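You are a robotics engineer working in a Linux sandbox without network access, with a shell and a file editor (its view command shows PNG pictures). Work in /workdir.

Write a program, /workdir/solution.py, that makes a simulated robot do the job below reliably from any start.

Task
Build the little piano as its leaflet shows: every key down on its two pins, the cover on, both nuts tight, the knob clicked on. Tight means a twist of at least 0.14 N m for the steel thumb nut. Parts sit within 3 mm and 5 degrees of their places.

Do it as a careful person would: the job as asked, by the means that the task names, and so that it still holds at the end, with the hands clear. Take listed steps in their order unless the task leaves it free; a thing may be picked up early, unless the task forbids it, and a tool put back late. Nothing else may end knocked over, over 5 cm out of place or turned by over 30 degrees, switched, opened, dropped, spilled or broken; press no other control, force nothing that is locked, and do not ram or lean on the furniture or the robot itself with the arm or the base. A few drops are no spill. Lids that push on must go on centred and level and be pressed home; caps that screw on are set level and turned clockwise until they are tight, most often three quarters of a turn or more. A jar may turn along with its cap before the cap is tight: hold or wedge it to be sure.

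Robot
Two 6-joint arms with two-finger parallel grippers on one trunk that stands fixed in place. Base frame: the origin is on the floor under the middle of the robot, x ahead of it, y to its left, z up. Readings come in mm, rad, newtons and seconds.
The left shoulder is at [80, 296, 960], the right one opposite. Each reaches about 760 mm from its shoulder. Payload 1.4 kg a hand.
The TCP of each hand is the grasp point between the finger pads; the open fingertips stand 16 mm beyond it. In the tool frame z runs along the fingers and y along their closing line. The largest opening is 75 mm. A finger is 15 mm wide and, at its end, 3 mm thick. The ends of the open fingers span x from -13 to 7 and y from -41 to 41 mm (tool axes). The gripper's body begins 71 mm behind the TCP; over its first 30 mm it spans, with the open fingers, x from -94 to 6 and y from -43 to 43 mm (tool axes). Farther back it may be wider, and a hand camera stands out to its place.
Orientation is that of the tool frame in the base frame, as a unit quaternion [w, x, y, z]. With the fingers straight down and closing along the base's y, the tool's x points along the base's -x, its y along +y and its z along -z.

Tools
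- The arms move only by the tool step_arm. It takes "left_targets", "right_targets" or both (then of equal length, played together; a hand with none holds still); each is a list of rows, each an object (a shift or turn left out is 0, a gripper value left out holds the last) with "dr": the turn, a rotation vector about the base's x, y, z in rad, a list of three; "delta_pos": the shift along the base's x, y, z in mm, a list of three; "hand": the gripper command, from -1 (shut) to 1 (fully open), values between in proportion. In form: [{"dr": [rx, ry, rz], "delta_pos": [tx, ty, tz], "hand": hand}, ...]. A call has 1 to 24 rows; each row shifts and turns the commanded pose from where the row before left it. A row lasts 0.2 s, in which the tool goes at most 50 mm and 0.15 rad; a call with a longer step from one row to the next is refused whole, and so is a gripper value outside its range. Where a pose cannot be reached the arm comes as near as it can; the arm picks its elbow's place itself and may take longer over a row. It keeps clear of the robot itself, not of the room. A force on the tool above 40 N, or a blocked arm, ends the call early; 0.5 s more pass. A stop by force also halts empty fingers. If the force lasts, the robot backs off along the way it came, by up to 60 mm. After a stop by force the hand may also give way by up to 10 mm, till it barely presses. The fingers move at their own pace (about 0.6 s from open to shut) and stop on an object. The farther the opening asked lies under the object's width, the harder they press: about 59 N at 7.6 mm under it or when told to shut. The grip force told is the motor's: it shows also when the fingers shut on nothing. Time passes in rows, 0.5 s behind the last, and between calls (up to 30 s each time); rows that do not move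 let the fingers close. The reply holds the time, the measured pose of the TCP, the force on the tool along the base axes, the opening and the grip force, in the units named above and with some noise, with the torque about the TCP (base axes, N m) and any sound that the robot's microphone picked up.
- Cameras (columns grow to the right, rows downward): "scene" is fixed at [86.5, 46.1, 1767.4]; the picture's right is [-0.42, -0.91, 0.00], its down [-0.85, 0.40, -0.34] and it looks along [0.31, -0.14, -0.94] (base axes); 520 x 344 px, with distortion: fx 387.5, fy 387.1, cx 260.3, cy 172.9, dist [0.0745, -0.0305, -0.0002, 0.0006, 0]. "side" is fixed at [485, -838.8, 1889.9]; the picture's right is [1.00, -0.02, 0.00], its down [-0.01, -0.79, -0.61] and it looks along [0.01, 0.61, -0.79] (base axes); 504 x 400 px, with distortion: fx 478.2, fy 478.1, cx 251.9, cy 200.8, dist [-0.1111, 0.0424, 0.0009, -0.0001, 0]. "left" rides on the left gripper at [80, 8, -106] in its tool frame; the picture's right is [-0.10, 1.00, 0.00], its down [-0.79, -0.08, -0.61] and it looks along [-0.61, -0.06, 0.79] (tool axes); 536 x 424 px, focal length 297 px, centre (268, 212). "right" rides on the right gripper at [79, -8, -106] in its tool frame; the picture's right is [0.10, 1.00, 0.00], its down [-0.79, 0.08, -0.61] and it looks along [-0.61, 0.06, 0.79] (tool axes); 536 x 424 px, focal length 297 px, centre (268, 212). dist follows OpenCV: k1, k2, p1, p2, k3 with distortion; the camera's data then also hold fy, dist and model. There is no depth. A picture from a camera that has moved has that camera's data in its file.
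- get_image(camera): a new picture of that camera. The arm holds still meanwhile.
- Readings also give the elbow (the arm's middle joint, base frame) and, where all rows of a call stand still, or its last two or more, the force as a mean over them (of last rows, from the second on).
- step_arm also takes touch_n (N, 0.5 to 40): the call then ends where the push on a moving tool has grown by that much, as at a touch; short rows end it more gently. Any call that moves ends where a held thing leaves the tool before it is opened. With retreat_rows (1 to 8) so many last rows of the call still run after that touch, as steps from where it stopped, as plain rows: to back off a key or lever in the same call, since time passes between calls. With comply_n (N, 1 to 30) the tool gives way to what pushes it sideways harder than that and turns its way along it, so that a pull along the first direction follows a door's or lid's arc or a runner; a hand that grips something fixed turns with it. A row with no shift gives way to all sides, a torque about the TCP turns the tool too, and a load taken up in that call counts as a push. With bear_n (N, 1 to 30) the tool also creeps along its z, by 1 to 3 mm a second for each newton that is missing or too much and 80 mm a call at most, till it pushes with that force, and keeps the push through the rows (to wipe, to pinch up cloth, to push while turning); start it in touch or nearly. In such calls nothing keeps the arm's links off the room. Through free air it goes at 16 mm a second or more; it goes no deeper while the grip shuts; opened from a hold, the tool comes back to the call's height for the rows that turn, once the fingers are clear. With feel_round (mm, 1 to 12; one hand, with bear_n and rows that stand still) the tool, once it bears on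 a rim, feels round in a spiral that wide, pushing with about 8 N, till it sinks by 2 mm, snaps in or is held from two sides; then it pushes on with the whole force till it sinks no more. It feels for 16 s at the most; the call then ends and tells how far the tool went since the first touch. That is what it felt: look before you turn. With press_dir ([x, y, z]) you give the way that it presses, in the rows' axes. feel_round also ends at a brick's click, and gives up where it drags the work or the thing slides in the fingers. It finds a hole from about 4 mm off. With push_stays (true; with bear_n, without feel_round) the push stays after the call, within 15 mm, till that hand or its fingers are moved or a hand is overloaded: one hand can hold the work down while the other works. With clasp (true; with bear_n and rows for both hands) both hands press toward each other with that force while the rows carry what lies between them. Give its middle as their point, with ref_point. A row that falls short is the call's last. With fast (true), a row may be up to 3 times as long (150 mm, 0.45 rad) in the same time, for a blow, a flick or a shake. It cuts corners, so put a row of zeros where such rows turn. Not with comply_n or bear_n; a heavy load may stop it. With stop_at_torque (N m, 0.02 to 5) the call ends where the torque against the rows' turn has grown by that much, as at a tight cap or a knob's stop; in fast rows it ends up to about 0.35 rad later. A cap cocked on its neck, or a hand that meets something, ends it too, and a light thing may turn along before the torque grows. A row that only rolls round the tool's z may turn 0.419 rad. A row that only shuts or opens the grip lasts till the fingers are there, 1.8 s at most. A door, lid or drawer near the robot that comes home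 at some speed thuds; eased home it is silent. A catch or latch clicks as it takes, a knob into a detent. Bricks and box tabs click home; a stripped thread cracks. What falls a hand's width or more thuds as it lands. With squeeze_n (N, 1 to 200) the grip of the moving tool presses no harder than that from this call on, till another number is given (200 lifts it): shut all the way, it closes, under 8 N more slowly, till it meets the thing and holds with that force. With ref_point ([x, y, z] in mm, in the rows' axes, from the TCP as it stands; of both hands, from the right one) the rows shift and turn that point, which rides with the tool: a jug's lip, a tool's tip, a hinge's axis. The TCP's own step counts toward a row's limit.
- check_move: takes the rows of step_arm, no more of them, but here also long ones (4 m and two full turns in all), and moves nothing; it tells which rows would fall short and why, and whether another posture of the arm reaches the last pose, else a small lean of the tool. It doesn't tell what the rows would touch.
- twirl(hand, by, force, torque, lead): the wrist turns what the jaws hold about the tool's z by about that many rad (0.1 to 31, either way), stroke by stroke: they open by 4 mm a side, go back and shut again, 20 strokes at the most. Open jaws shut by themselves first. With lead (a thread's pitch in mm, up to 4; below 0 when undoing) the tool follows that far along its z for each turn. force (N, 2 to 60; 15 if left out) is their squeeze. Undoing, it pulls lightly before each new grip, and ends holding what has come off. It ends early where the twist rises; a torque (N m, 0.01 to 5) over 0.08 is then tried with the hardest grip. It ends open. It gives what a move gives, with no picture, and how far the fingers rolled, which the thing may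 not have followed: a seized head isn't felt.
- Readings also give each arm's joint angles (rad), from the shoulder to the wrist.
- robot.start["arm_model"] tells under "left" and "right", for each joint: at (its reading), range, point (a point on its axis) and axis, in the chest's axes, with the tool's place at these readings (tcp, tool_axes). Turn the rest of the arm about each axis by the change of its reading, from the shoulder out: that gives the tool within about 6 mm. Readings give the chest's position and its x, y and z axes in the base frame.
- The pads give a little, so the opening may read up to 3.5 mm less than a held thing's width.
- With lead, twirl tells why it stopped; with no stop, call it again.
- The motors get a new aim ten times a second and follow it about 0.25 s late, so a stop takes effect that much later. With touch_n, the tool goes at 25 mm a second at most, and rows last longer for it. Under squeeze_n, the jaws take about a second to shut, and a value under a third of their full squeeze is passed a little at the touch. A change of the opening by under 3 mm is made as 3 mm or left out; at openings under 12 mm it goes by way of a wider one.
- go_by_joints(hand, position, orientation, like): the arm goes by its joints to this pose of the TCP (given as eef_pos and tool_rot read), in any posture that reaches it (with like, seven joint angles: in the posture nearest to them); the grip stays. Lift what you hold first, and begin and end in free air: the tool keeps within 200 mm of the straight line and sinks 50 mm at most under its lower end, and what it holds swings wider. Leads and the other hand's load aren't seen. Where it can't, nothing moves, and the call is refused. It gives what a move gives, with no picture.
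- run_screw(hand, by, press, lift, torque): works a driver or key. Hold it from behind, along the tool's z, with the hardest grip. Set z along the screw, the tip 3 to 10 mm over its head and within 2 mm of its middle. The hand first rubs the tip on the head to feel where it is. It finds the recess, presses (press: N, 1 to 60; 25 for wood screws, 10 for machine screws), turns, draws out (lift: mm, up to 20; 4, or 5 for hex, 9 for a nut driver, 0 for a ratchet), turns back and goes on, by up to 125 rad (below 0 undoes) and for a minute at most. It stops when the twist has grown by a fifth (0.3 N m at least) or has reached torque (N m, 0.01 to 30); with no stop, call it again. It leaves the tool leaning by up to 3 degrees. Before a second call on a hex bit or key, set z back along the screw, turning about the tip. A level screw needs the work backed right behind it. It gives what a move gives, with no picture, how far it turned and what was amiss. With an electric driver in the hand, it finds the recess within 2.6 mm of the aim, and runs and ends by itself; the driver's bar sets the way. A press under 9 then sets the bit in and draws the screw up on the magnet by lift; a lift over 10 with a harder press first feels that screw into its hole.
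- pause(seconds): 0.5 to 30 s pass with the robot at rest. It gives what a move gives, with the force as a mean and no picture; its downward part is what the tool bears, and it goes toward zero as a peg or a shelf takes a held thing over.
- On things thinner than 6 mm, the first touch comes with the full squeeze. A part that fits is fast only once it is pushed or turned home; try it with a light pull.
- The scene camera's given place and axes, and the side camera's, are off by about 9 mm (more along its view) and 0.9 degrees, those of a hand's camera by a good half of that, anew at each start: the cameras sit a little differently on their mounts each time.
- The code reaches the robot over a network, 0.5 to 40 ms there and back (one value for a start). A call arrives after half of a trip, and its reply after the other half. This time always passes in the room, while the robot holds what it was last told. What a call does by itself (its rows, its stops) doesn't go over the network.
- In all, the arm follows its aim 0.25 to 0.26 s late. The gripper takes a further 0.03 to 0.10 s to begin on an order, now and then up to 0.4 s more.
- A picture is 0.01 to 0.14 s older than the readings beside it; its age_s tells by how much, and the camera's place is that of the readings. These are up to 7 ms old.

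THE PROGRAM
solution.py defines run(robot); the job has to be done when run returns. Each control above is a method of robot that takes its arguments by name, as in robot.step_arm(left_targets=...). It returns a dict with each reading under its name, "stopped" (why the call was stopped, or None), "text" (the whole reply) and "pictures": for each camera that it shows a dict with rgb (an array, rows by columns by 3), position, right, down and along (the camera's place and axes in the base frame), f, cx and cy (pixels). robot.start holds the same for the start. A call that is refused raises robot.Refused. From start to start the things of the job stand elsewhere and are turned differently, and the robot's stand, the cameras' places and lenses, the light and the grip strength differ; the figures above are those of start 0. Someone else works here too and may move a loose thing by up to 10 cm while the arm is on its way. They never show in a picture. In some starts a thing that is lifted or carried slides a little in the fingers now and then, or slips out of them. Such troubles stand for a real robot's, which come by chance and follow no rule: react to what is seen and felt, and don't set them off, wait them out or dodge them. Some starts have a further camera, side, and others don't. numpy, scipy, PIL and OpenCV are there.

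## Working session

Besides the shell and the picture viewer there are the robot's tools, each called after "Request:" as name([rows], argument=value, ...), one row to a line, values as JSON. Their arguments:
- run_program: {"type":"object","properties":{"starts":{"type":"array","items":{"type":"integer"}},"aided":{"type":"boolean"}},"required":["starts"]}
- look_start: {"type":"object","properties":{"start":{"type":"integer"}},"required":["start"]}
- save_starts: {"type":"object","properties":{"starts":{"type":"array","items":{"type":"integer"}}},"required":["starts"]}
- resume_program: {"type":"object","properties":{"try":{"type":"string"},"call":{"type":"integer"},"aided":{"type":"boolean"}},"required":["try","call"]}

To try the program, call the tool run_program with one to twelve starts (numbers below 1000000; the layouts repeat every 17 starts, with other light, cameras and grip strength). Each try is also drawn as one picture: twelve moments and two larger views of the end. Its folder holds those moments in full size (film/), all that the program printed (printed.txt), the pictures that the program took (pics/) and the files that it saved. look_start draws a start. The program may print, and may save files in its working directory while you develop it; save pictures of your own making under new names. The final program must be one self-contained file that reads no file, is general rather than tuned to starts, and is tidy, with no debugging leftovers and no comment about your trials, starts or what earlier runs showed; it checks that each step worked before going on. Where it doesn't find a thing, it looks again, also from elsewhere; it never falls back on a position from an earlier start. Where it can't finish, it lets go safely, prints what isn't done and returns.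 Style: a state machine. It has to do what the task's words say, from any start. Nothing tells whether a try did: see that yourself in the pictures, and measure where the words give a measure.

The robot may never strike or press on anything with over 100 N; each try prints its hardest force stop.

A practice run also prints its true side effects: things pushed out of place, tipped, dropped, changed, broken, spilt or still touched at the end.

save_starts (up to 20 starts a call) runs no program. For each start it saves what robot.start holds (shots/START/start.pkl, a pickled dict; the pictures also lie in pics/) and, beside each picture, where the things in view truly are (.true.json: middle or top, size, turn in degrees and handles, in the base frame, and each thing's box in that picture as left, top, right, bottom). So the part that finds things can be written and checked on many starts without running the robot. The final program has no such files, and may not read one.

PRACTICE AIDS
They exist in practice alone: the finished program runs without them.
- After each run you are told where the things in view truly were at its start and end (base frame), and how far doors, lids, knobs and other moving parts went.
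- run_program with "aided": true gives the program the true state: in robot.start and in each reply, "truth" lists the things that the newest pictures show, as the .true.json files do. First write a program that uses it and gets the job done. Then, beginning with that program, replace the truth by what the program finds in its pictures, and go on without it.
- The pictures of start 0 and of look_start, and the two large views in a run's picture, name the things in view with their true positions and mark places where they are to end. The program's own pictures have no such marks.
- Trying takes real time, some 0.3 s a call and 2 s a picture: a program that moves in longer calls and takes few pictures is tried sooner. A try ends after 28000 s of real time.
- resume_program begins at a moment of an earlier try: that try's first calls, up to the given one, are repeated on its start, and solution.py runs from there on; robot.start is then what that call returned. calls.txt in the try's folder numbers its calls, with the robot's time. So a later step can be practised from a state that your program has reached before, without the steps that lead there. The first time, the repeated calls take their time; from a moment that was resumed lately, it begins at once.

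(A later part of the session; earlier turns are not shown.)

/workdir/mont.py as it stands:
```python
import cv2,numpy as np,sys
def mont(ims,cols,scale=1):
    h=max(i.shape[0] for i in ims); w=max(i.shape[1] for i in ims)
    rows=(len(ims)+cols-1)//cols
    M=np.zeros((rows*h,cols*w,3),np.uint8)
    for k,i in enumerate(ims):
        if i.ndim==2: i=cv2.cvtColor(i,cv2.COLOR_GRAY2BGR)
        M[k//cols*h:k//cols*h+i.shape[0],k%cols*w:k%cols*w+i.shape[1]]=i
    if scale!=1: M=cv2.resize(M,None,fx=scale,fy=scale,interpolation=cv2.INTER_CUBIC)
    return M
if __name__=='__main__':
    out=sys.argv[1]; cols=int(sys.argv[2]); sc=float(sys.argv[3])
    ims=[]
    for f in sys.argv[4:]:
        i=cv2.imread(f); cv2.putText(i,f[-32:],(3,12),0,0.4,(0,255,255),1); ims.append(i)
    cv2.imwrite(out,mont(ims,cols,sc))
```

```bash
cd /workdir; cat src/e_arm.py src/f_world.py; cat dev.py geo.py
```

```text
# --------------------------------------------------------------------------
# An arm: true poses in, rows for step_arm out
# --------------------------------------------------------------------------
OPEN = 75.0
ROW_SHIFT, ROW_TURN = 45.0, 0.14


def tool_spheres(width):
    """Centres and radii that fill the fingers, the gripper's body and the camera."""
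    spheres = []
    for z, count in ((14, 3), (9, 4), (3, 5), (-5, 5), (-15, 5), (-32, 4), (-55, 3)):
        thickness = np.interp(-z, -FINGER[4:7, 2], FINGER[4:7, 1])
        for x in np.linspace(6, max(-7 - 0.9 * max(12 - z, 0), -80), count):
            spheres += [(x, side * (width / 2 + y), z, 0) for side in (1, -1) for y in (0, thickness)]
    spheres += [(x, y, -86, 16) for x in (-80, -44, -8) for y in (-34, 0, 34)]
    return np.array(spheres + [(-44, 0, -130, 38), (80, 0, -108, 22), (40, 0, -112, 12)], float)


class Arm:
    def __init__(self, robot, belief, side):
        self.robot, self.side = robot, side
        self.model = ArmModel(belief, robot.start, side)
        self.kinematics = self.model.kinematics
        self.lens = Lens(robot.start["pictures"][side])
        self.stance = Stance(self.kinematics.inverse(read_pose(robot.start, side)), np.zeros(6))
        self.read(robot.start)
        self.aim = self.stance.q
        self.held = None

    @property
    def tool(self):
        return self.model.tool(self.stance)

    @property
    def camera(self):
        return self.tool @ self.model.mount()

    def read(self, reply):
        q = self.kinematics.inverse(read_pose(reply, self.side))
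        self.stance = Stance(q, np.clip(self.stance.play + (q - self.stance.q) / (0.15 * DEG), -1, 1))
        self.width = reply[self.side + "_width"]
        self.force = np.array(reply.get(self.side + "_mean force", reply[self.side + "_wrist_force"]))
        self.torque = np.array(reply[self.side + "_wrist_torque"])
        self.reply = reply

    def spheres(self, tools, q, width):
        """The hand and the wrist as spheres in the base frame, for a stack of poses."""
        local = tool_spheres(width)
        hand = local[:, :3] @ np.swapaxes(tools[:, :3, :3], 1, 2) + tools[:, None, :3, 3]
        frames = self.kinematics.frames(q)
        wrist = [frames[3][:, :3, 3], frames[5][:, :3, 3], (frames[4] @ (45, 0, 0, 1))[:, :3]]
        return np.concatenate([hand, np.stack(wrist, 1)], 1), np.r_[local[:, 3], 50, 45, 42]

    def rows_through(self, angles):
        """Rows from the aim through the given joint angles, none of them too long."""
        rows, last = [], self.aim
        for q in angles:
            for count in itertools.count(1):
                poses = self.kinematics.forward(np.linspace(last, q, count + 1))
                steps = [(b[:3, 3] - a[:3, 3], rot_log(b[:3, :3] @ a[:3, :3].T)) for a, b in zip(poses, poses[1:])]
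                if all(np.linalg.norm(s) < ROW_SHIFT and np.linalg.norm(r) < ROW_TURN for s, r in steps):
                    break
            rows += [{"delta_pos": s.tolist(), "dr": r.tolist()} for s, r in steps]
            last = q
        return rows

    def play(self, angles, width=None, rest=0, **options):
        """Runs through joint angles, then rests for some rows; False if it was cut short."""
        rows = self.rows_through(angles) + [{"delta_pos": [0, 0, 0]} for _ in range(rest)]
        if width is not None:
            rows[0]["hand"] = float(np.clip(2 * width / OPEN - 1, -1, 1))
        for first in range(0, len(rows), 24):
            self.read(self.robot.step_arm(**{self.side + "_targets": rows[first:first + 24]}, **options))
            if self.reply["stopped"] or "short" in self.reply["text"] or "reach" in self.reply["text"]:
                self.aim = self.stance.q
                return False
        self.aim = angles[-1] if len(angles) else self.aim
        return True

    def set_width(self, width, **options):
        return self.play([], width, rest=2, **options)

    def line_to(self, goal, step, start=None):
        """Joint angles along the straight line to a true pose, about step mm apart."""
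        start = self.tool if start is None else start
        shift, spin = goal[:3, 3] - start[:3, 3], rot_log(goal[:3, :3] @ start[:3, :3].T)
        count = max(1, math.ceil((np.linalg.norm(shift) + 150 * np.linalg.norm(spin)) / step))
        shares = np.arange(1, count + 1) / count
        poses = pose(start[:3, 3] + shares[:, None] * shift, [rot_exp(s * spin) @ start[:3, :3] for s in shares])
        side = self.stance.play
        for _ in range(2):
            angles, _ = self.model.angles_for(poses, side)
            side = np.clip(self.stance.play + (angles - self.stance.q) / (0.3 * DEG), -1, 1)
        return list(angles)

    def move(self, goal, step=15.0, **options):
        return self.play(self.line_to(goal, step), **options)

    def rise(self, height, step=15.0, **options):
        return self.move(shifted(self.tool, height * UP), step, **options)

    def settle(self, goal, points, tolerance, tries=12):
        """Nudges the aim till points of the tool frame are within the tolerance (per axis) of the goal."""
        for _ in range(tries):
            if (np.abs(carry(self.tool, points) - carry(goal, points)) < tolerance).all():
                return True
            wanted = self.line_to(goal, 1000)[-1]
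            self.play([self.aim + 0.6 * (wanted - self.stance.q)], rest=1)
        return False


# --------------------------------------------------------------------------
# The bench: what is known of it, looking at it, and moving over it
# --------------------------------------------------------------------------
STOCK = {KEY_C: 2, KEY_D: 3, KEY_E: 2, KEY_TOP: 1, BLACK: 5, COVER: 1, NUT: 2, KNOB: 1}
TRAVEL_HEIGHT = TABLE + 100
# The robot's beam and column.
TRUNK = Shape("trunk", [(-120, -470, 830, 135, 470, 900), (-90, -90, 0, 90, 90, 900)])


class Trouble(Exception):
    """A step did not work."""


def box_distance(points, boxes):
    excess = np.maximum(boxes[:, 0] - points[..., None, :], points[..., None, :] - boxes[:, 1])
    return (np.linalg.norm(np.maximum(excess, 0), axis=-1) + np.minimum(excess.max(-1), 0)).min(-1)


def gaps_to(solids, centres, radii):
    """For each row of spheres, the least gap (up to 40 mm) to any of the solids."""
    gaps = np.full(len(centres), 40.0)
    for shape, at in solids:
        low, high = shape.boxes[:, 0].min(0), shape.boxes[:, 1].max(0)
        local = carry(inv(at), centres)
        rows, columns = np.nonzero((np.abs(local - (low + high) / 2) - (high - low) / 2).max(-1) < radii + 40)
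        np.minimum.at(gaps, rows, box_distance(local[rows, columns], shape.boxes) - radii[columns])
    return gaps


class Bench:
    def __init__(self, robot):
        self.robot, self.belief = robot, Belief()
        self.arms = [Arm(robot, self.belief, side) for side in ("left", "right")]
        self.case, self.parts, self.leaflets = None, [], []
        self.shots, self.rng = [], np.random.default_rng(0)

    @property
    def things(self):
        return [self.case] + self.parts

    def solids(self, without=()):
        return [(t.shape, t.pose) for t in self.things if t not in without]

    def fixtures(self):
        return [(TRUNK, np.eye(4))] + [(LEAFLET, at @ LEAN) for at in self.leaflets]

    def clearance(self, arm, tools, width, solids=()):
        """For true tool poses: joint room, the gap to the fixtures and the gap to the solids."""
        q, room = arm.model.angles_for(tools)
        wide, near = np.full(len(tools), -1.0), np.full(len(tools), -1.0)
        within = room > 0
        centres, radii = arm.spheres(tools[within], q[within], width)
        over_table = (centres[..., 2] - radii - TABLE)[:, radii > 0].min(1)
        wide[within] = np.minimum(gaps_to(self.fixtures(), centres, radii), over_table)
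        near[within] = gaps_to(solids, centres, radii)
        return room, wide, near

    # ---- moving ----------------------------------------------------------
    def park(self, arm):
        heading = 0.45 if arm.side == "left" else -0.45
        spot = arm.kinematics.base + turn(2, heading) @ (250, 0, 40)
        if np.linalg.norm(arm.tool[:3, 3] - spot) > 30:
            self.fly(arm, pose(spot, tool_turn(heading)))

    def travel(self, arm, goal, width=None):
        for other in self.arms:
            if other is not arm:
                self.park(other)
        self.fly(arm, goal, width)

    def lifted(self, arm, tool, height):
        """Joint angles straight over a pose, as near to the height as the arm reaches."""
        heights = np.linspace(0, max(height - tool[2, 3], 0), 6)
        q, room = arm.model.angles_for(np.array([shifted(tool, h * UP) for h in heights]))
        return q[:max(1, np.argmin(np.r_[np.minimum.accumulate(room[1:]) > 0.02, False]) + 1)]

    def fly(self, arm, goal, width=None):
        """Goes up, over to the goal by the clearest of a few routes, and down to it."""
        up, down = self.lifted(arm, arm.tool, TRAVEL_HEIGHT), self.lifted(arm, goal, TRAVEL_HEIGHT)
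        if np.linalg.norm(pose_twist(inv(arm.tool) @ goal) * [1, 1, 1, 150, 150, 150]) < 25:
            up, down = up[:1], down[:1]
        drawn_in = [self.drawn_in(arm, q) for q in (up[-1], down[-1])]
        best = None
        for k, via in enumerate(([], drawn_in[:1], drawn_in[1:], drawn_in)):
            route = self.route(arm, [up[-1]] + via + [down[-1]])
            tools = arm.model.tool(Stance(route, 0.0))
            room, wide, near = self.clearance(arm, tools, arm.width, self.solids([arm.held]))
            merit = min(min(wide.min(), near.min() + 10), 20) - 2 * k
            if best is None or merit > best[0]:
                best = merit, route
            if merit >= 20 - 2 * k:
                break
        path = list(up[2::2]) + list(best[1]) + list(down[::-1][1:])
        if not arm.play(path, width, rest=2):
            raise Trouble(f"the {arm.side} arm was stopped on its way")
        arm.aim = arm.aim + 0.25 * (arm.stance.q - arm.aim)

    @staticmethod
    def drawn_in(arm, q):
        home = arm.kinematics.inverse(pose(arm.kinematics.base + (340, 0, -20), tool_turn(0)))
        return np.r_[np.clip(q[0], -1.0, 1.0), home[1:5], q[5]]

    @staticmethod
    def route(arm, stops):
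        """Eased joint angles through the stops that never sag under the lower end."""
        path = [stops[0]]
        for a, b in zip(stops, stops[1:]):
            ends = arm.kinematics.forward(np.array([a, b]))
            count = math.ceil(max(np.linalg.norm(ends[0, :3, 3] - ends[1, :3, 3]) / 26, np.abs(b - a).max() / 0.09, 1))
            shares = np.linspace(0, 1, count + 1)[1:, None]
            q = a + shares ** 2 * (3 - 2 * shares) * (b - a)
            poses = arm.kinematics.forward(q)
            poses[:, 2, 3] = np.maximum(poses[:, 2, 3], ends[:, 2, 3].min())
            raised = arm.kinematics.inverse(poses)
            path += list(np.where(arm.kinematics.room(raised)[:, None] > 0, raised, q))

    # ---- looking ---------------------------------------------------------
    def photograph(self, arm, fingers=True):
        reply = self.robot.get_image(camera=arm.side)
        arm.read(reply)
        arm.model.begin_picture(arm.stance)
        view = View(reply["pictures"][arm.side])
        view.mask_gripper(arm.model.mount(), arm.width, 2 if fingers else 8, fingers)
        if self.shots is not None:
            self.shots.append((arm.model, arm.stance, []))
        return view

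    def hiding(self, camera, without=()):
        return [(shape, inv(camera) @ at) for shape, at in self.solids(without) + self.fixtures()]

    def note(self, arm, thing, fit):
        self.belief.absorb(*sighting_equation(arm.model, arm.stance, thing, fit))
        if self.shots is not None:
            self.shots[-1][2].append((thing, fit))

    def sight(self, arm, view, thing, shift=0.7, angle=0.7 * DEG):
        """Fits a thing near where it is believed to be; None if it is hardly in view."""
        expected, rows = sighting_rows(arm.model, arm.stance, thing)
        others = self.hiding(arm.camera, [thing])
        if np.linalg.norm(carry(expected, thing.shape.middle)) > 420:
            return None
        if view.visible(thing.shape, expected, others)[1] < (0.12 if thing is self.case else 0.45):
            return None
        spread = 1.5 * rows @ self.belief.cov @ rows.T + flat_spread(thing.shape, shift, angle)
        return view.fit(thing.shape, expected, spread, others)

    def look(self, arm, view=None):
        """Takes a picture and updates all that lies in it; returns it and who was confirmed."""
        view, seen = view or self.photograph(arm), []
        eye = arm.camera[:3, 3]
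        for thing in sorted((t for t in self.things if t.loose),
                            key=lambda t: (t is not self.case, np.linalg.norm(t.middle - eye))):
            fit = self.sight(arm, view, thing)
            if fit and fit.support > (0.5 if thing is self.case else 0.62):
                if self.belief.surprise(*sighting_equation(arm.model, arm.stance, thing, fit)) > 30:
                    thing.doubt(1.0, 1.0 * DEG)
                self.note(arm, thing, fit)
                thing.sightings, thing.misses = thing.sightings + 1, 0
                seen.append(thing)
            elif fit and fit.seen > 0.7:
                thing.misses += 1
        return view, seen

    def discover(self, arm, view):
        """Adds the parts that lie in the picture and are not known yet."""
        motion = arm.model.camera_motion(arm.stance)
        spread = motion @ self.belief.cov @ motion.T
        for shapes, tries in ((WHITES, 28), ((BLACK,), 10), ((COVER,), 4), ((NUT,), 6), ((KNOB,), 4)):
            for shape, fit in view.candidates(shapes, arm.camera, spread, self.hiding(arm.camera), tries):
                at = arm.camera @ fit.pose
                middle = carry(at, shape.middle)
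                if fit.support < 0.68 or fit.seen < 0.8 or np.linalg.norm(middle - arm.camera[:3, 3]) > 400:
                    continue
                if not any(covers(s, place, p, 0) for s, place in self.solids()
                           for p in [middle] + [carry(at, point) * (1, 1, 0) + TABLE * UP for _, point in shape.tints]):
                    thing = Thing(self.belief, shape, at)
                    self.parts.append(thing)
                    self.note(arm, thing, fit)

    def find_in_scene(self):
        """Finds the case and the leaflet with a fixed camera."""
        for name in ("scene", "side"):
            if name not in self.robot.start["pictures"]:
                continue
            picture = self.robot.get_image(camera=name)["pictures"][name]
            view, camera = View(picture), camera_pose(picture)
            case = self.best_fit(view, camera, CASE, table_spots((450, 0), 550, 6))
            if case is not None:
                sheet = self.best_fit(view, camera, LEAFLET, table_spots(case[:2, 3], 420, 8))
                return case, sheet
        raise Trouble("the case is not in sight")

    @staticmethod
    def best_fit(view, camera, shape, spots):
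        poses, _ = view.propose(shape, camera, spots, 2)
        fits = [view.fit(shape, inv(camera) @ at, spread_of((8, 8, 5), (0.01, 0.01, 0.06))) for at in poses[:24:4]]
        fit = max((f for f in fits if f), key=lambda f: f.support * min(f.seen + 0.3, 1), default=None)
        if fit and fit.support > 0.45:
            at = camera @ fit.pose
            return flat_pose(*at[:2, 3], TABLE, yaw_of(at))

    def viewpoints(self, arm, around, heights, count=4000):
        """Clear, reachable poses at random around a point, with the camera's poses."""
        spots = np.c_[around[:2] + self.rng.uniform(-300, 300, (count, 2)), TABLE + self.rng.uniform(*heights, count)]
        heading = np.arctan2(*(spots - arm.kinematics.base)[:, 1::-1].T)
        yaw, pitch, roll = self.rng.uniform((-1.7, -0.6, -0.4), (1.7, 0.7, 0.4), (count, 3)).T
        tools = pose(spots, tool_turn(heading + yaw, pitch, roll))
        tools = tools[(arm.model.angles_for(tools)[1] > 0.15) & (np.abs(heading) < 1.35)][:700]
        tools = tools[self.clearance(arm, tools, OPEN)[1] > 39]
        return tools, tools @ arm.model.mount()

    @staticmethod
    def in_view(arm, cameras, points):
        """For each camera, how finely (px per mm) it shows each point of the table; 0 if not."""
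        local = (points - cameras[:, None, :3, 3]) @ cameras[:, :3, :3]
        distance = np.linalg.norm(local, axis=-1)
        steepness = (cameras[:, None, 2, 3] - points[:, 2]) / distance
        return arm.lens.shows(local) * steepness * arm.lens.focal / distance

    def calibrate(self, arm):
        """Learns the arm's true build from views of the case and of its own fingers."""
        model, belief = arm.model, self.belief
        arm.lens.mask_gripper(model.mount(), OPEN, 12)
        marks = carry(self.case.pose, [(x, y, 15) for x in np.linspace(-122, 108, 5) for y in (-6, 35, 80, 128)])
        good = 0
        for attempt in range(12):
            tools, cameras = self.viewpoints(arm, self.case.middle, (140, 220) if good < 2 else (100, 200))
            detail = self.in_view(arm, cameras, marks)
            order = np.argsort(-np.minimum(detail, 0.9 if good < 2 else 1.5).mean(1))[:8 if good < 2 else 70]
            self.travel(arm, max(tools[order], key=lambda t: self.news(arm, t)), OPEN)
            view = self.photograph(arm, fingers=False)
            to_tool = adjoint(model.mount())
            spread = belief.cov[np.ix_(model.mounting, model.mounting)] + spread_of(1, 0.005)
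            fit = view.fit(finger_shape(arm.width), inv(model.mount()), to_tool @ spread @ to_tool.T)
            if good < 4 and fit and fit.support > 0.6:
                self.note(arm, None, fit)
            view.mask_gripper(model.mount(), arm.width)
            good += self.case in self.look(arm, view)[1]
            replay(belief, self.shots)
            if good == 7:
                return
        if good < 4:
            raise Trouble(f"the {arm.side} camera does not make out the case")

    def news(self, arm, tool):
        """How uncertain the camera's place is at a pose, and so how much a picture there tells."""
        _, rows = sighting_rows(arm.model, Stance(arm.model.angles_for(tool)[0], np.zeros(6)), self.case)
        return np.linalg.slogdet(rows @ self.belief.cov @ rows.T + spread_of(0.3, 0.003))[1]
import glob,pickle,sys,time,json
import numpy as np
np.set_printoptions(suppress=True,linewidth=200,precision=2)
from mont import mont
for _f in sorted(glob.glob('/workdir/src/*.py')): exec(compile(open(_f).read(),_f,'exec'))
def drawfit(im,view,shape,at,others=(),sc=2,col=(0,255,0)):
    s,_=view.visible(shape,at,others)
    if len(s):
        for u in (view.project(view.trace(s,at)[0])+.5)*sc-.5: cv2.circle(im,tuple((u*16).astype(int).tolist()),14,col,-1,cv2.LINE_AA,4)
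def canvas(view,sc=2,g=0.75):
    return cv2.resize((255*(view.rgb[...,::-1]/255)**g).astype(np.uint8),None,fx=sc,fy=sc,interpolation=cv2.INTER_CUBIC)
def label(im,view,p,t,sc=2):
    u=view.project(p)*sc;return (im.shape[1]-int(u[0]),im.shape[0]-int(u[1])),t
def truth(s):
    th={}
    for f in glob.glob(f'/workdir/shots/{s%17}/pics/*.true.json'):
        for t in json.load(open(f))['things']: th[(t['name'],tuple(t['centre']))]=t
    return list(th.values())
def truepose(t,shape):
    return flat_pose(*t['centre'][:2],740,t['yaw']*DEG)@pose(-shape.middle)
from dev import *
def mkview(rgb,free):
    v=View(dict(rgb=rgb,f=297.2,cx=268.,cy=212.));v.free=free;return v
def refine(shape,obs,fixed=(),psig=(3,3,.25,.003,.003,.03),reach=3.5,its=4,minn=25):
    """obs: list of (view,pose,others). prints per group offsets"""
    S0=shape.samples.copy();G=int(S0[-1,14])+1;obs=[list(o) for o in obs];tot=np.zeros((G,4));P0=[o[1] for o in obs]
    cen=np.array([S0[S0[:,14]==g,:3].mean(0) for g in range(G)]);ring=np.array([np.linalg.norm(S0[S0[:,14]==g,3:6].mean(0))<.5 for g in range(G)])
    def radial(s): g=s[:,14].astype(int);return np.where(ring[g][:,None],np.cross(s[:,3:6],UP),0)
    for it in range(its):
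        A=np.zeros((4*G,4*G));b=np.zeros(4*G);keep=[];cnt=np.zeros(G);stg=np.zeros(G);tn=np.zeros(G);rs=np.zeros(G)
        for o,p0 in zip(obs,P0):
            v,at,oth=o;s,_=v.visible(shape,at,oth)
            if len(s)<8: keep.append(None);continue
            uv,n,mo,sc=v.linearise(s,at);gap,st=v.nearest_edges(uv,n,s[:,13].astype(int),reach if it<its-2 else 2.0);R=np.einsum('ni,nik->nk',n,mo);g=s[:,14].astype(int)
            w=st/(1+(gap/(1.5 if it<its-2 else .6))**2)/.3**2;J=np.zeros((len(s),G,4));k=np.arange(len(s));J[k,g,:3]=R[:,:3]
            J[k,g,3]=np.where(ring[g],(R[:,:3]*radial(s)).sum(1),-sc*(s[:,12]>1.5));J=J.reshape(len(s),-1)
            Pi=np.diag(1/np.square(psig));Hi=np.linalg.inv(R.T@(w[:,None]*R)+Pi);X=J.T@(w[:,None]*R);e=R.T@(w*gap)-Pi@pose_twist(inv(p0)@at)
            A+=J.T@(w[:,None]*J)-X@Hi@X.T;b+=J.T@(w*gap)-X@Hi@e;keep.append((Hi,X,e));np.add.at(cnt,g,st);np.add.at(tn,g,1);np.add.at(rs,g,st*np.minimum(np.abs(gap/sc),1))
        pr=np.full((G,4),1/1.0**2)
        for g,ks in fixed: pr[g,ks]=1e8
        x=np.linalg.solve(A+np.diag(pr.ravel()),b-pr.ravel()*tot.ravel());tot+=x.reshape(G,4)
        for o,k in zip(obs,keep):
            if k: o[1]=o[1]@twist_pose(k[0]@(k[2]-k[1].T@x))
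        g=S0[:,14].astype(int);shape.samples=S0.copy();shape.samples[:,:3]+=tot[g,:3]+radial(S0)*tot[g,3:];shape.samples[:,12]+=tot[g,3]*(S0[:,12]>1.5)
    sd=np.sqrt(np.diag(np.linalg.inv(A+np.diag(pr.ravel())))).reshape(G,4)
    print(shape.name,len(obs))
    for g in range(G):
        if cnt[g]<minn: continue
        s=S0[S0[:,14]==g][0];d='ring' if ring[g] else 'xyz'[np.abs(s[3:6]).argmax()]
        r=np.linalg.norm((s[:3]-cen[g])[:2]) if ring[g] else s[12]
        print(f' {g:2d} {d:4s} n{int(cnt[g]):4d} s{cnt[g]/tn[g]:.2f} e{rs[g]/cnt[g]:.2f}',' '.join(f'{c}={a+t:.2f}({t:+.2f})' if e<.35 and e>1e-3 else f'{c}~{a:.0f}' for c,a,t,e in zip('xyzr',[*cen[g],r],tot[g],sd[g])))
    return obs
if __name__=='__main__':
    O=pickle.load(open('views4.pkl','rb'));obs=[]
    for r,V,T in O: obs+=[(mkview(a,b),inv(C)@T,()) for a,b,C,s in V[::2] if s>.6]
    G=int(CASE.samples[-1,14])+1
    refine(CASE,obs,[(g,[0,1,2]) for g in range(G-13,G-5)]+[(g,[0,2]) for g in range(G-5,G)],psig=(3,3,3,.03,.03,.03),minn=60)
```

View /workdir/v/l0.png

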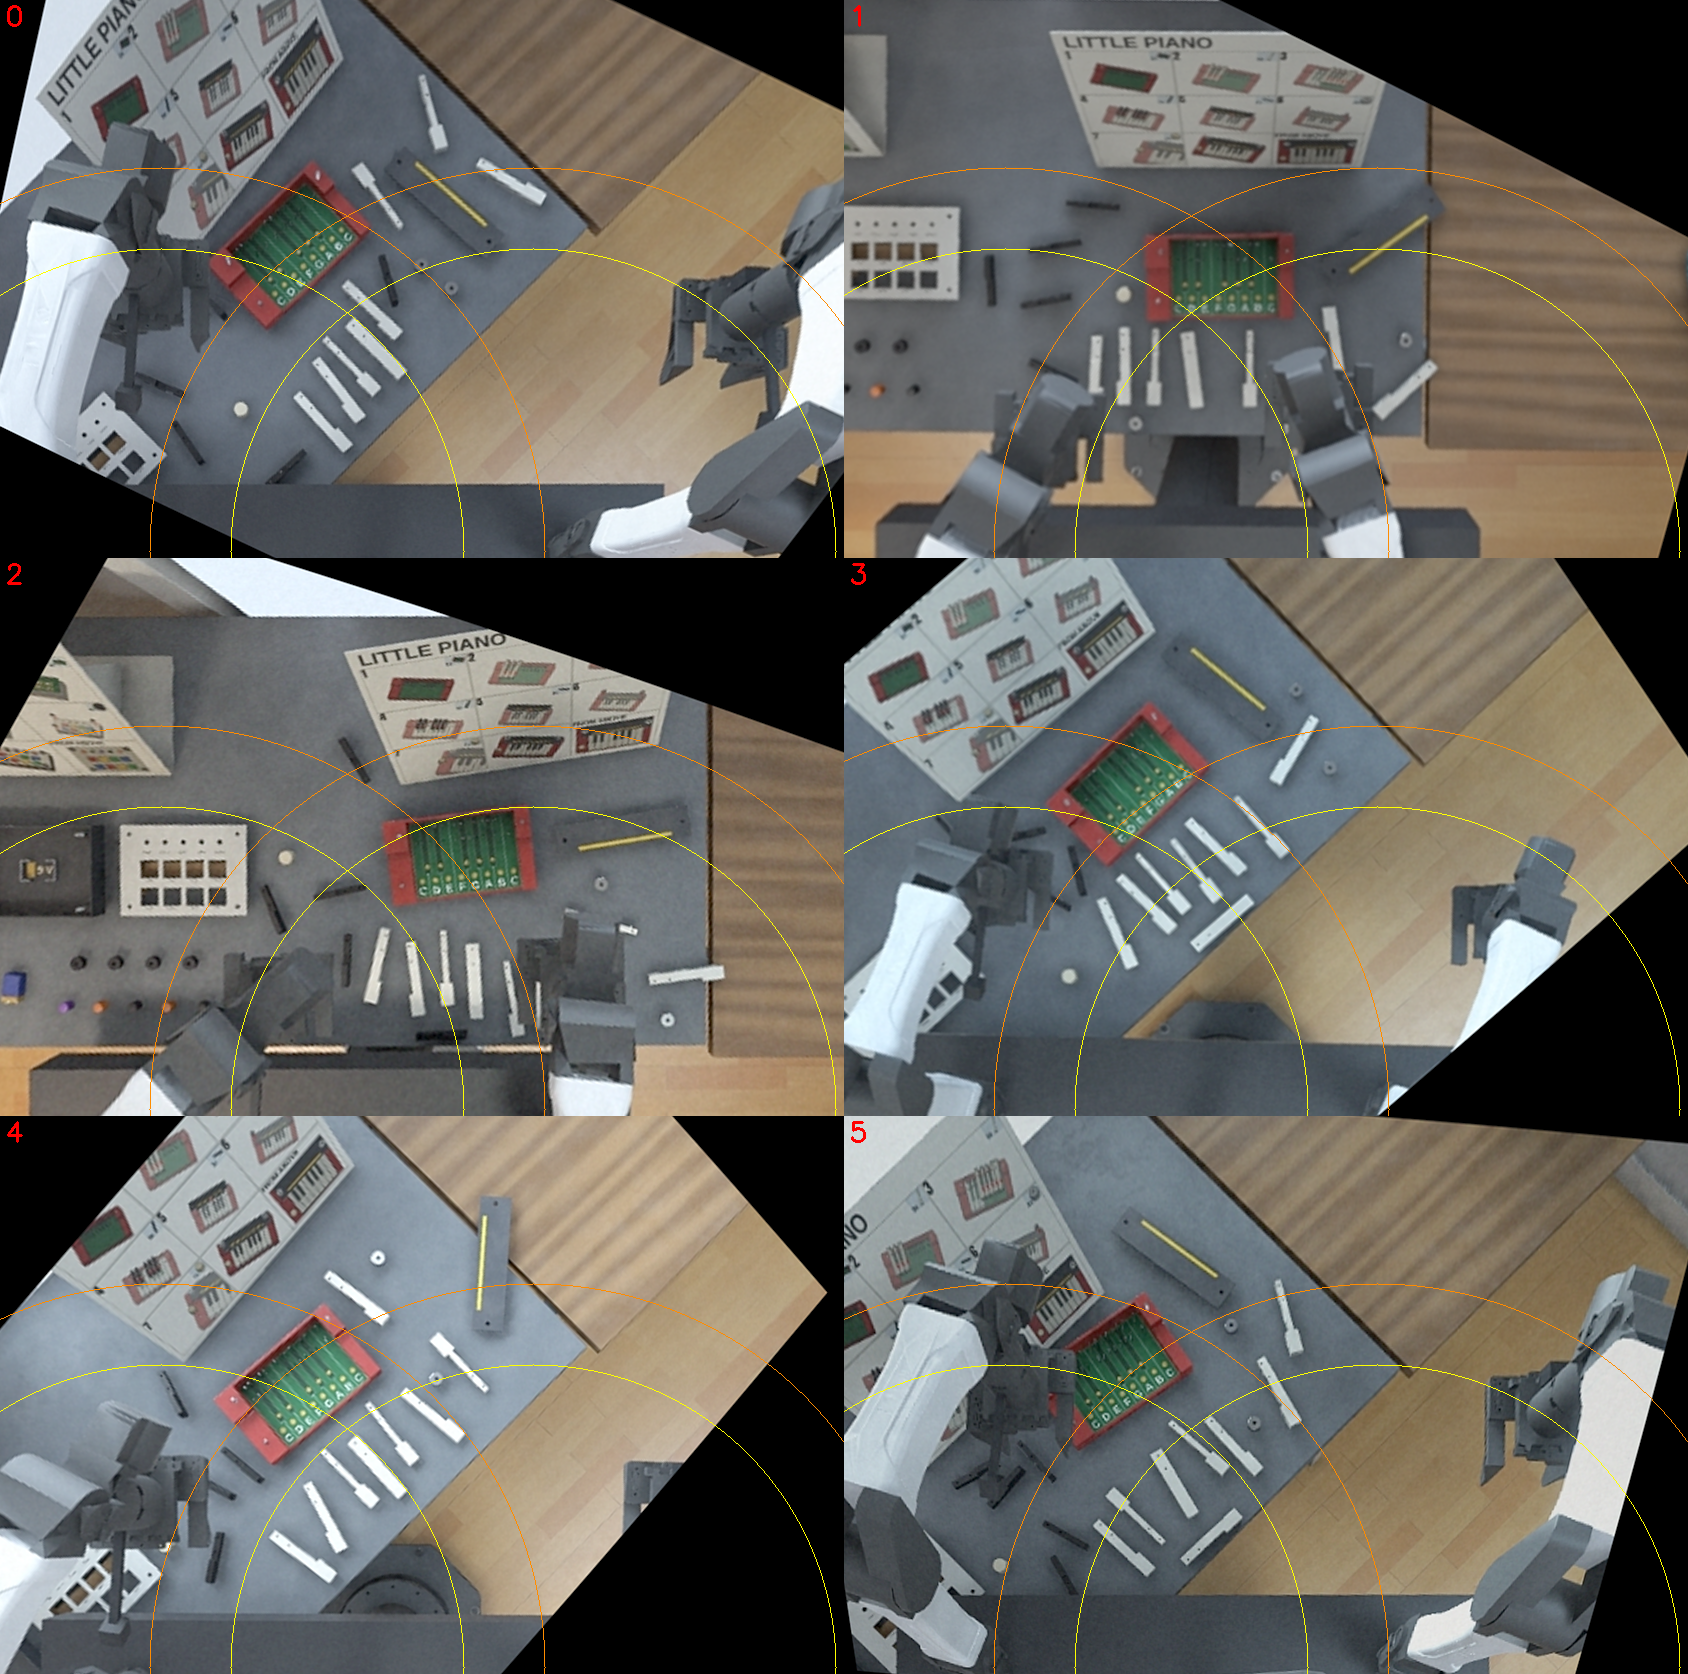

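```bash
cd /workdir; cat t4.py; cat mont.py rot.py; cat solution.py | tail -50; ls exp runs runs/004_start1 | head -60
```

```text
from dev import *
for s in range(17):
    st=pickle.load(open(f'shots/{s}/start.pkl','rb'));p=st['pictures']['scene'];t0=time.time()
    v=View(p);C=camera_pose(p);T=Bench.best_fit(v,C,CASE,table_spots((450,0),550,6));Lf=Bench.best_fit(v,C,LEAFLET,table_spots(T[:2,3],420,8))
    f=Lf is not None and v.fit(LEAFLET,inv(C)@Lf,spread_of(5,.01))
    print(s,None if Lf is None else (Lf[:2,3].round(),round(yaw_of(Lf)/DEG),round(f.support,2),round(f.seen,2)),round(time.time()-t0,2))
import cv2,numpy as np,sys
def mont(ims,cols,scale=1):
    h=max(i.shape[0] for i in ims); w=max(i.shape[1] for i in ims)
    rows=(len(ims)+cols-1)//cols
    M=np.zeros((rows*h,cols*w,3),np.uint8)
    for k,i in enumerate(ims):
        if i.ndim==2: i=cv2.cvtColor(i,cv2.COLOR_GRAY2BGR)
        M[k//cols*h:k//cols*h+i.shape[0],k%cols*w:k%cols*w+i.shape[1]]=i
    if scale!=1: M=cv2.resize(M,None,fx=scale,fy=scale,interpolation=cv2.INTER_CUBIC)
    return M
if __name__=='__main__':
    out=sys.argv[1]; cols=int(sys.argv[2]); sc=float(sys.argv[3])
    ims=[]
    for f in sys.argv[4:]:
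        i=cv2.imread(f); cv2.putText(i,f[-32:],(3,12),0,0.4,(0,255,255),1); ims.append(i)
    cv2.imwrite(out,mont(ims,cols,sc))
import cv2,sys
from mont import mont
out=sys.argv[1]; cols=int(sys.argv[2]); sc=float(sys.argv[3])
ims=[]
for f in sys.argv[4:]:
    i=cv2.imread(f)
    if 'left' in f or 'right' in f: i=cv2.rotate(i,cv2.ROTATE_180)
    cv2.putText(i,f.split('/')[-1],(3,12),0,0.45,(0,255,255),1); ims.append(i)
cv2.imwrite(out,mont(ims,cols,sc))
        q = np.stack([heading, shoulder, elbow, pitch - shoulder - elbow, swing, roll], -1)
        room = np.minimum(q - self.limits[:, 0], self.limits[:, 1] - q).min(-1)
        return q, np.minimum(room, np.minimum(bend - 0.25, 8 * (0.97 - cosine)))
import pickle,time
np.set_printoptions(suppress=True,linewidth=200,precision=2)
LOG=[]
def save(): pickle.dump(LOG,open('log.pkl','wb'))
def qR(q): return Rotation.from_quat([q[1],q[2],q[3],q[0]]).as_matrix()
class XArm:
    def __init__(s,robot,h):
        s.r=robot;s.h=h;s.K=Kinematics(robot.start['arm_model'][h],robot.start['chest position']);s.up(robot.start);s.cmd=s.T.copy()
    def up(s,o):
        s.o=o;s.T=pose(o[s.h+'_eef_pos'],qR(o[s.h+'_tool_rot']));s.q=s.K.inverse(s.T)[0]
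    def play(s,poses,hand=None,**kw):
        while poses:
            part,poses=poses[:24],poses[24:];rows=[]
            for t in part:
                rows.append({'delta_pos':(t[:3,3]-s.cmd[:3,3]).tolist(),'dr':rot_log(t[:3,:3]@s.cmd[:3,:3].T).tolist()});s.cmd=t
                if hand is not None: rows[-1]['hand']=hand
            o=s.r.step_arm(**{s.h+'_targets':rows},**kw);s.up(o)
            LOG.append(('step',s.h,s.cmd,{k:v for k,v in o.items() if k not in('pictures','truth')}))
            extra=[l for l in o['text'].split('\n') if not l.split(':')[0] in o and 'allow' not in l]
            if extra or o['stopped']: print(s.h,o['time_s'],o['stopped'],extra)
            if 'reach' in o['text'] or o['stopped']: s.cmd=s.T.copy();return False
        return True
    def go(s,T,hand=None,still=3,**kw):
        a=s.K.inverse(s.cmd)[0];b=s.K.inverse(T)[0];n=1
        while True:
            u=np.linspace(0,1,n+1);P=s.K.forward(a+(u*u*(3-2*u))[:,None]*(b-a));P[0]=s.cmd;P[-1]=T
            P[1:-1,2,3]=np.maximum(P[1:-1,2,3],min(T[2,3],s.cmd[2,3]))
            if all(np.linalg.norm(x[:3,3]-y[:3,3])<45 and np.linalg.norm(rot_log(x[:3,:3]@y[:3,:3].T))<0.145 for x,y in zip(P,P[1:])): break
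            n+=1
        return s.play(list(P[1:])+[T]*still,hand,**kw)
    def pic(s):
        o=s.r.get_image(camera=s.h)
        LOG.append(('pic',s.h,o['pictures'][s.h],{k:v for k,v in s.o.items() if k not in('pictures','truth')},o.get('truth')))
        return o['pictures'][s.h]
def run(robot):
    LOG.append(('start',{k:v for k,v in robot.start.items()}))
    L=XArm(robot,'left');R=XArm(robot,'right')
    L.go(pose((280,380,950),tool_turn(0.3)))
    R.go(pose((480,-100,850),tool_turn(-0.2,20*DEG)))
    q0=R.K.inverse(R.cmd)[0]
    for j in range(6):
        d=(0.06 if j<3 else 0.2)*DEG
        for k in list(range(0,14))+list(range(14,-14,-1))+list(range(-14,1)):
            q=q0.copy();q[j]+=k*d
            R.play([R.K.forward(q)])
    for k in range(6): R.play([R.cmd]*5)
    save()
exp:
base0.py
cal.py
fing.py
steps.py

runs:
002_start0
003_start16
004_start1
004_start11
004_start4
004_start8
005_start1
006_start1
006_start4

runs/004_start1:
calls.txt
film
film.png
log.pkl
pics
printed.txt
solution.py
```

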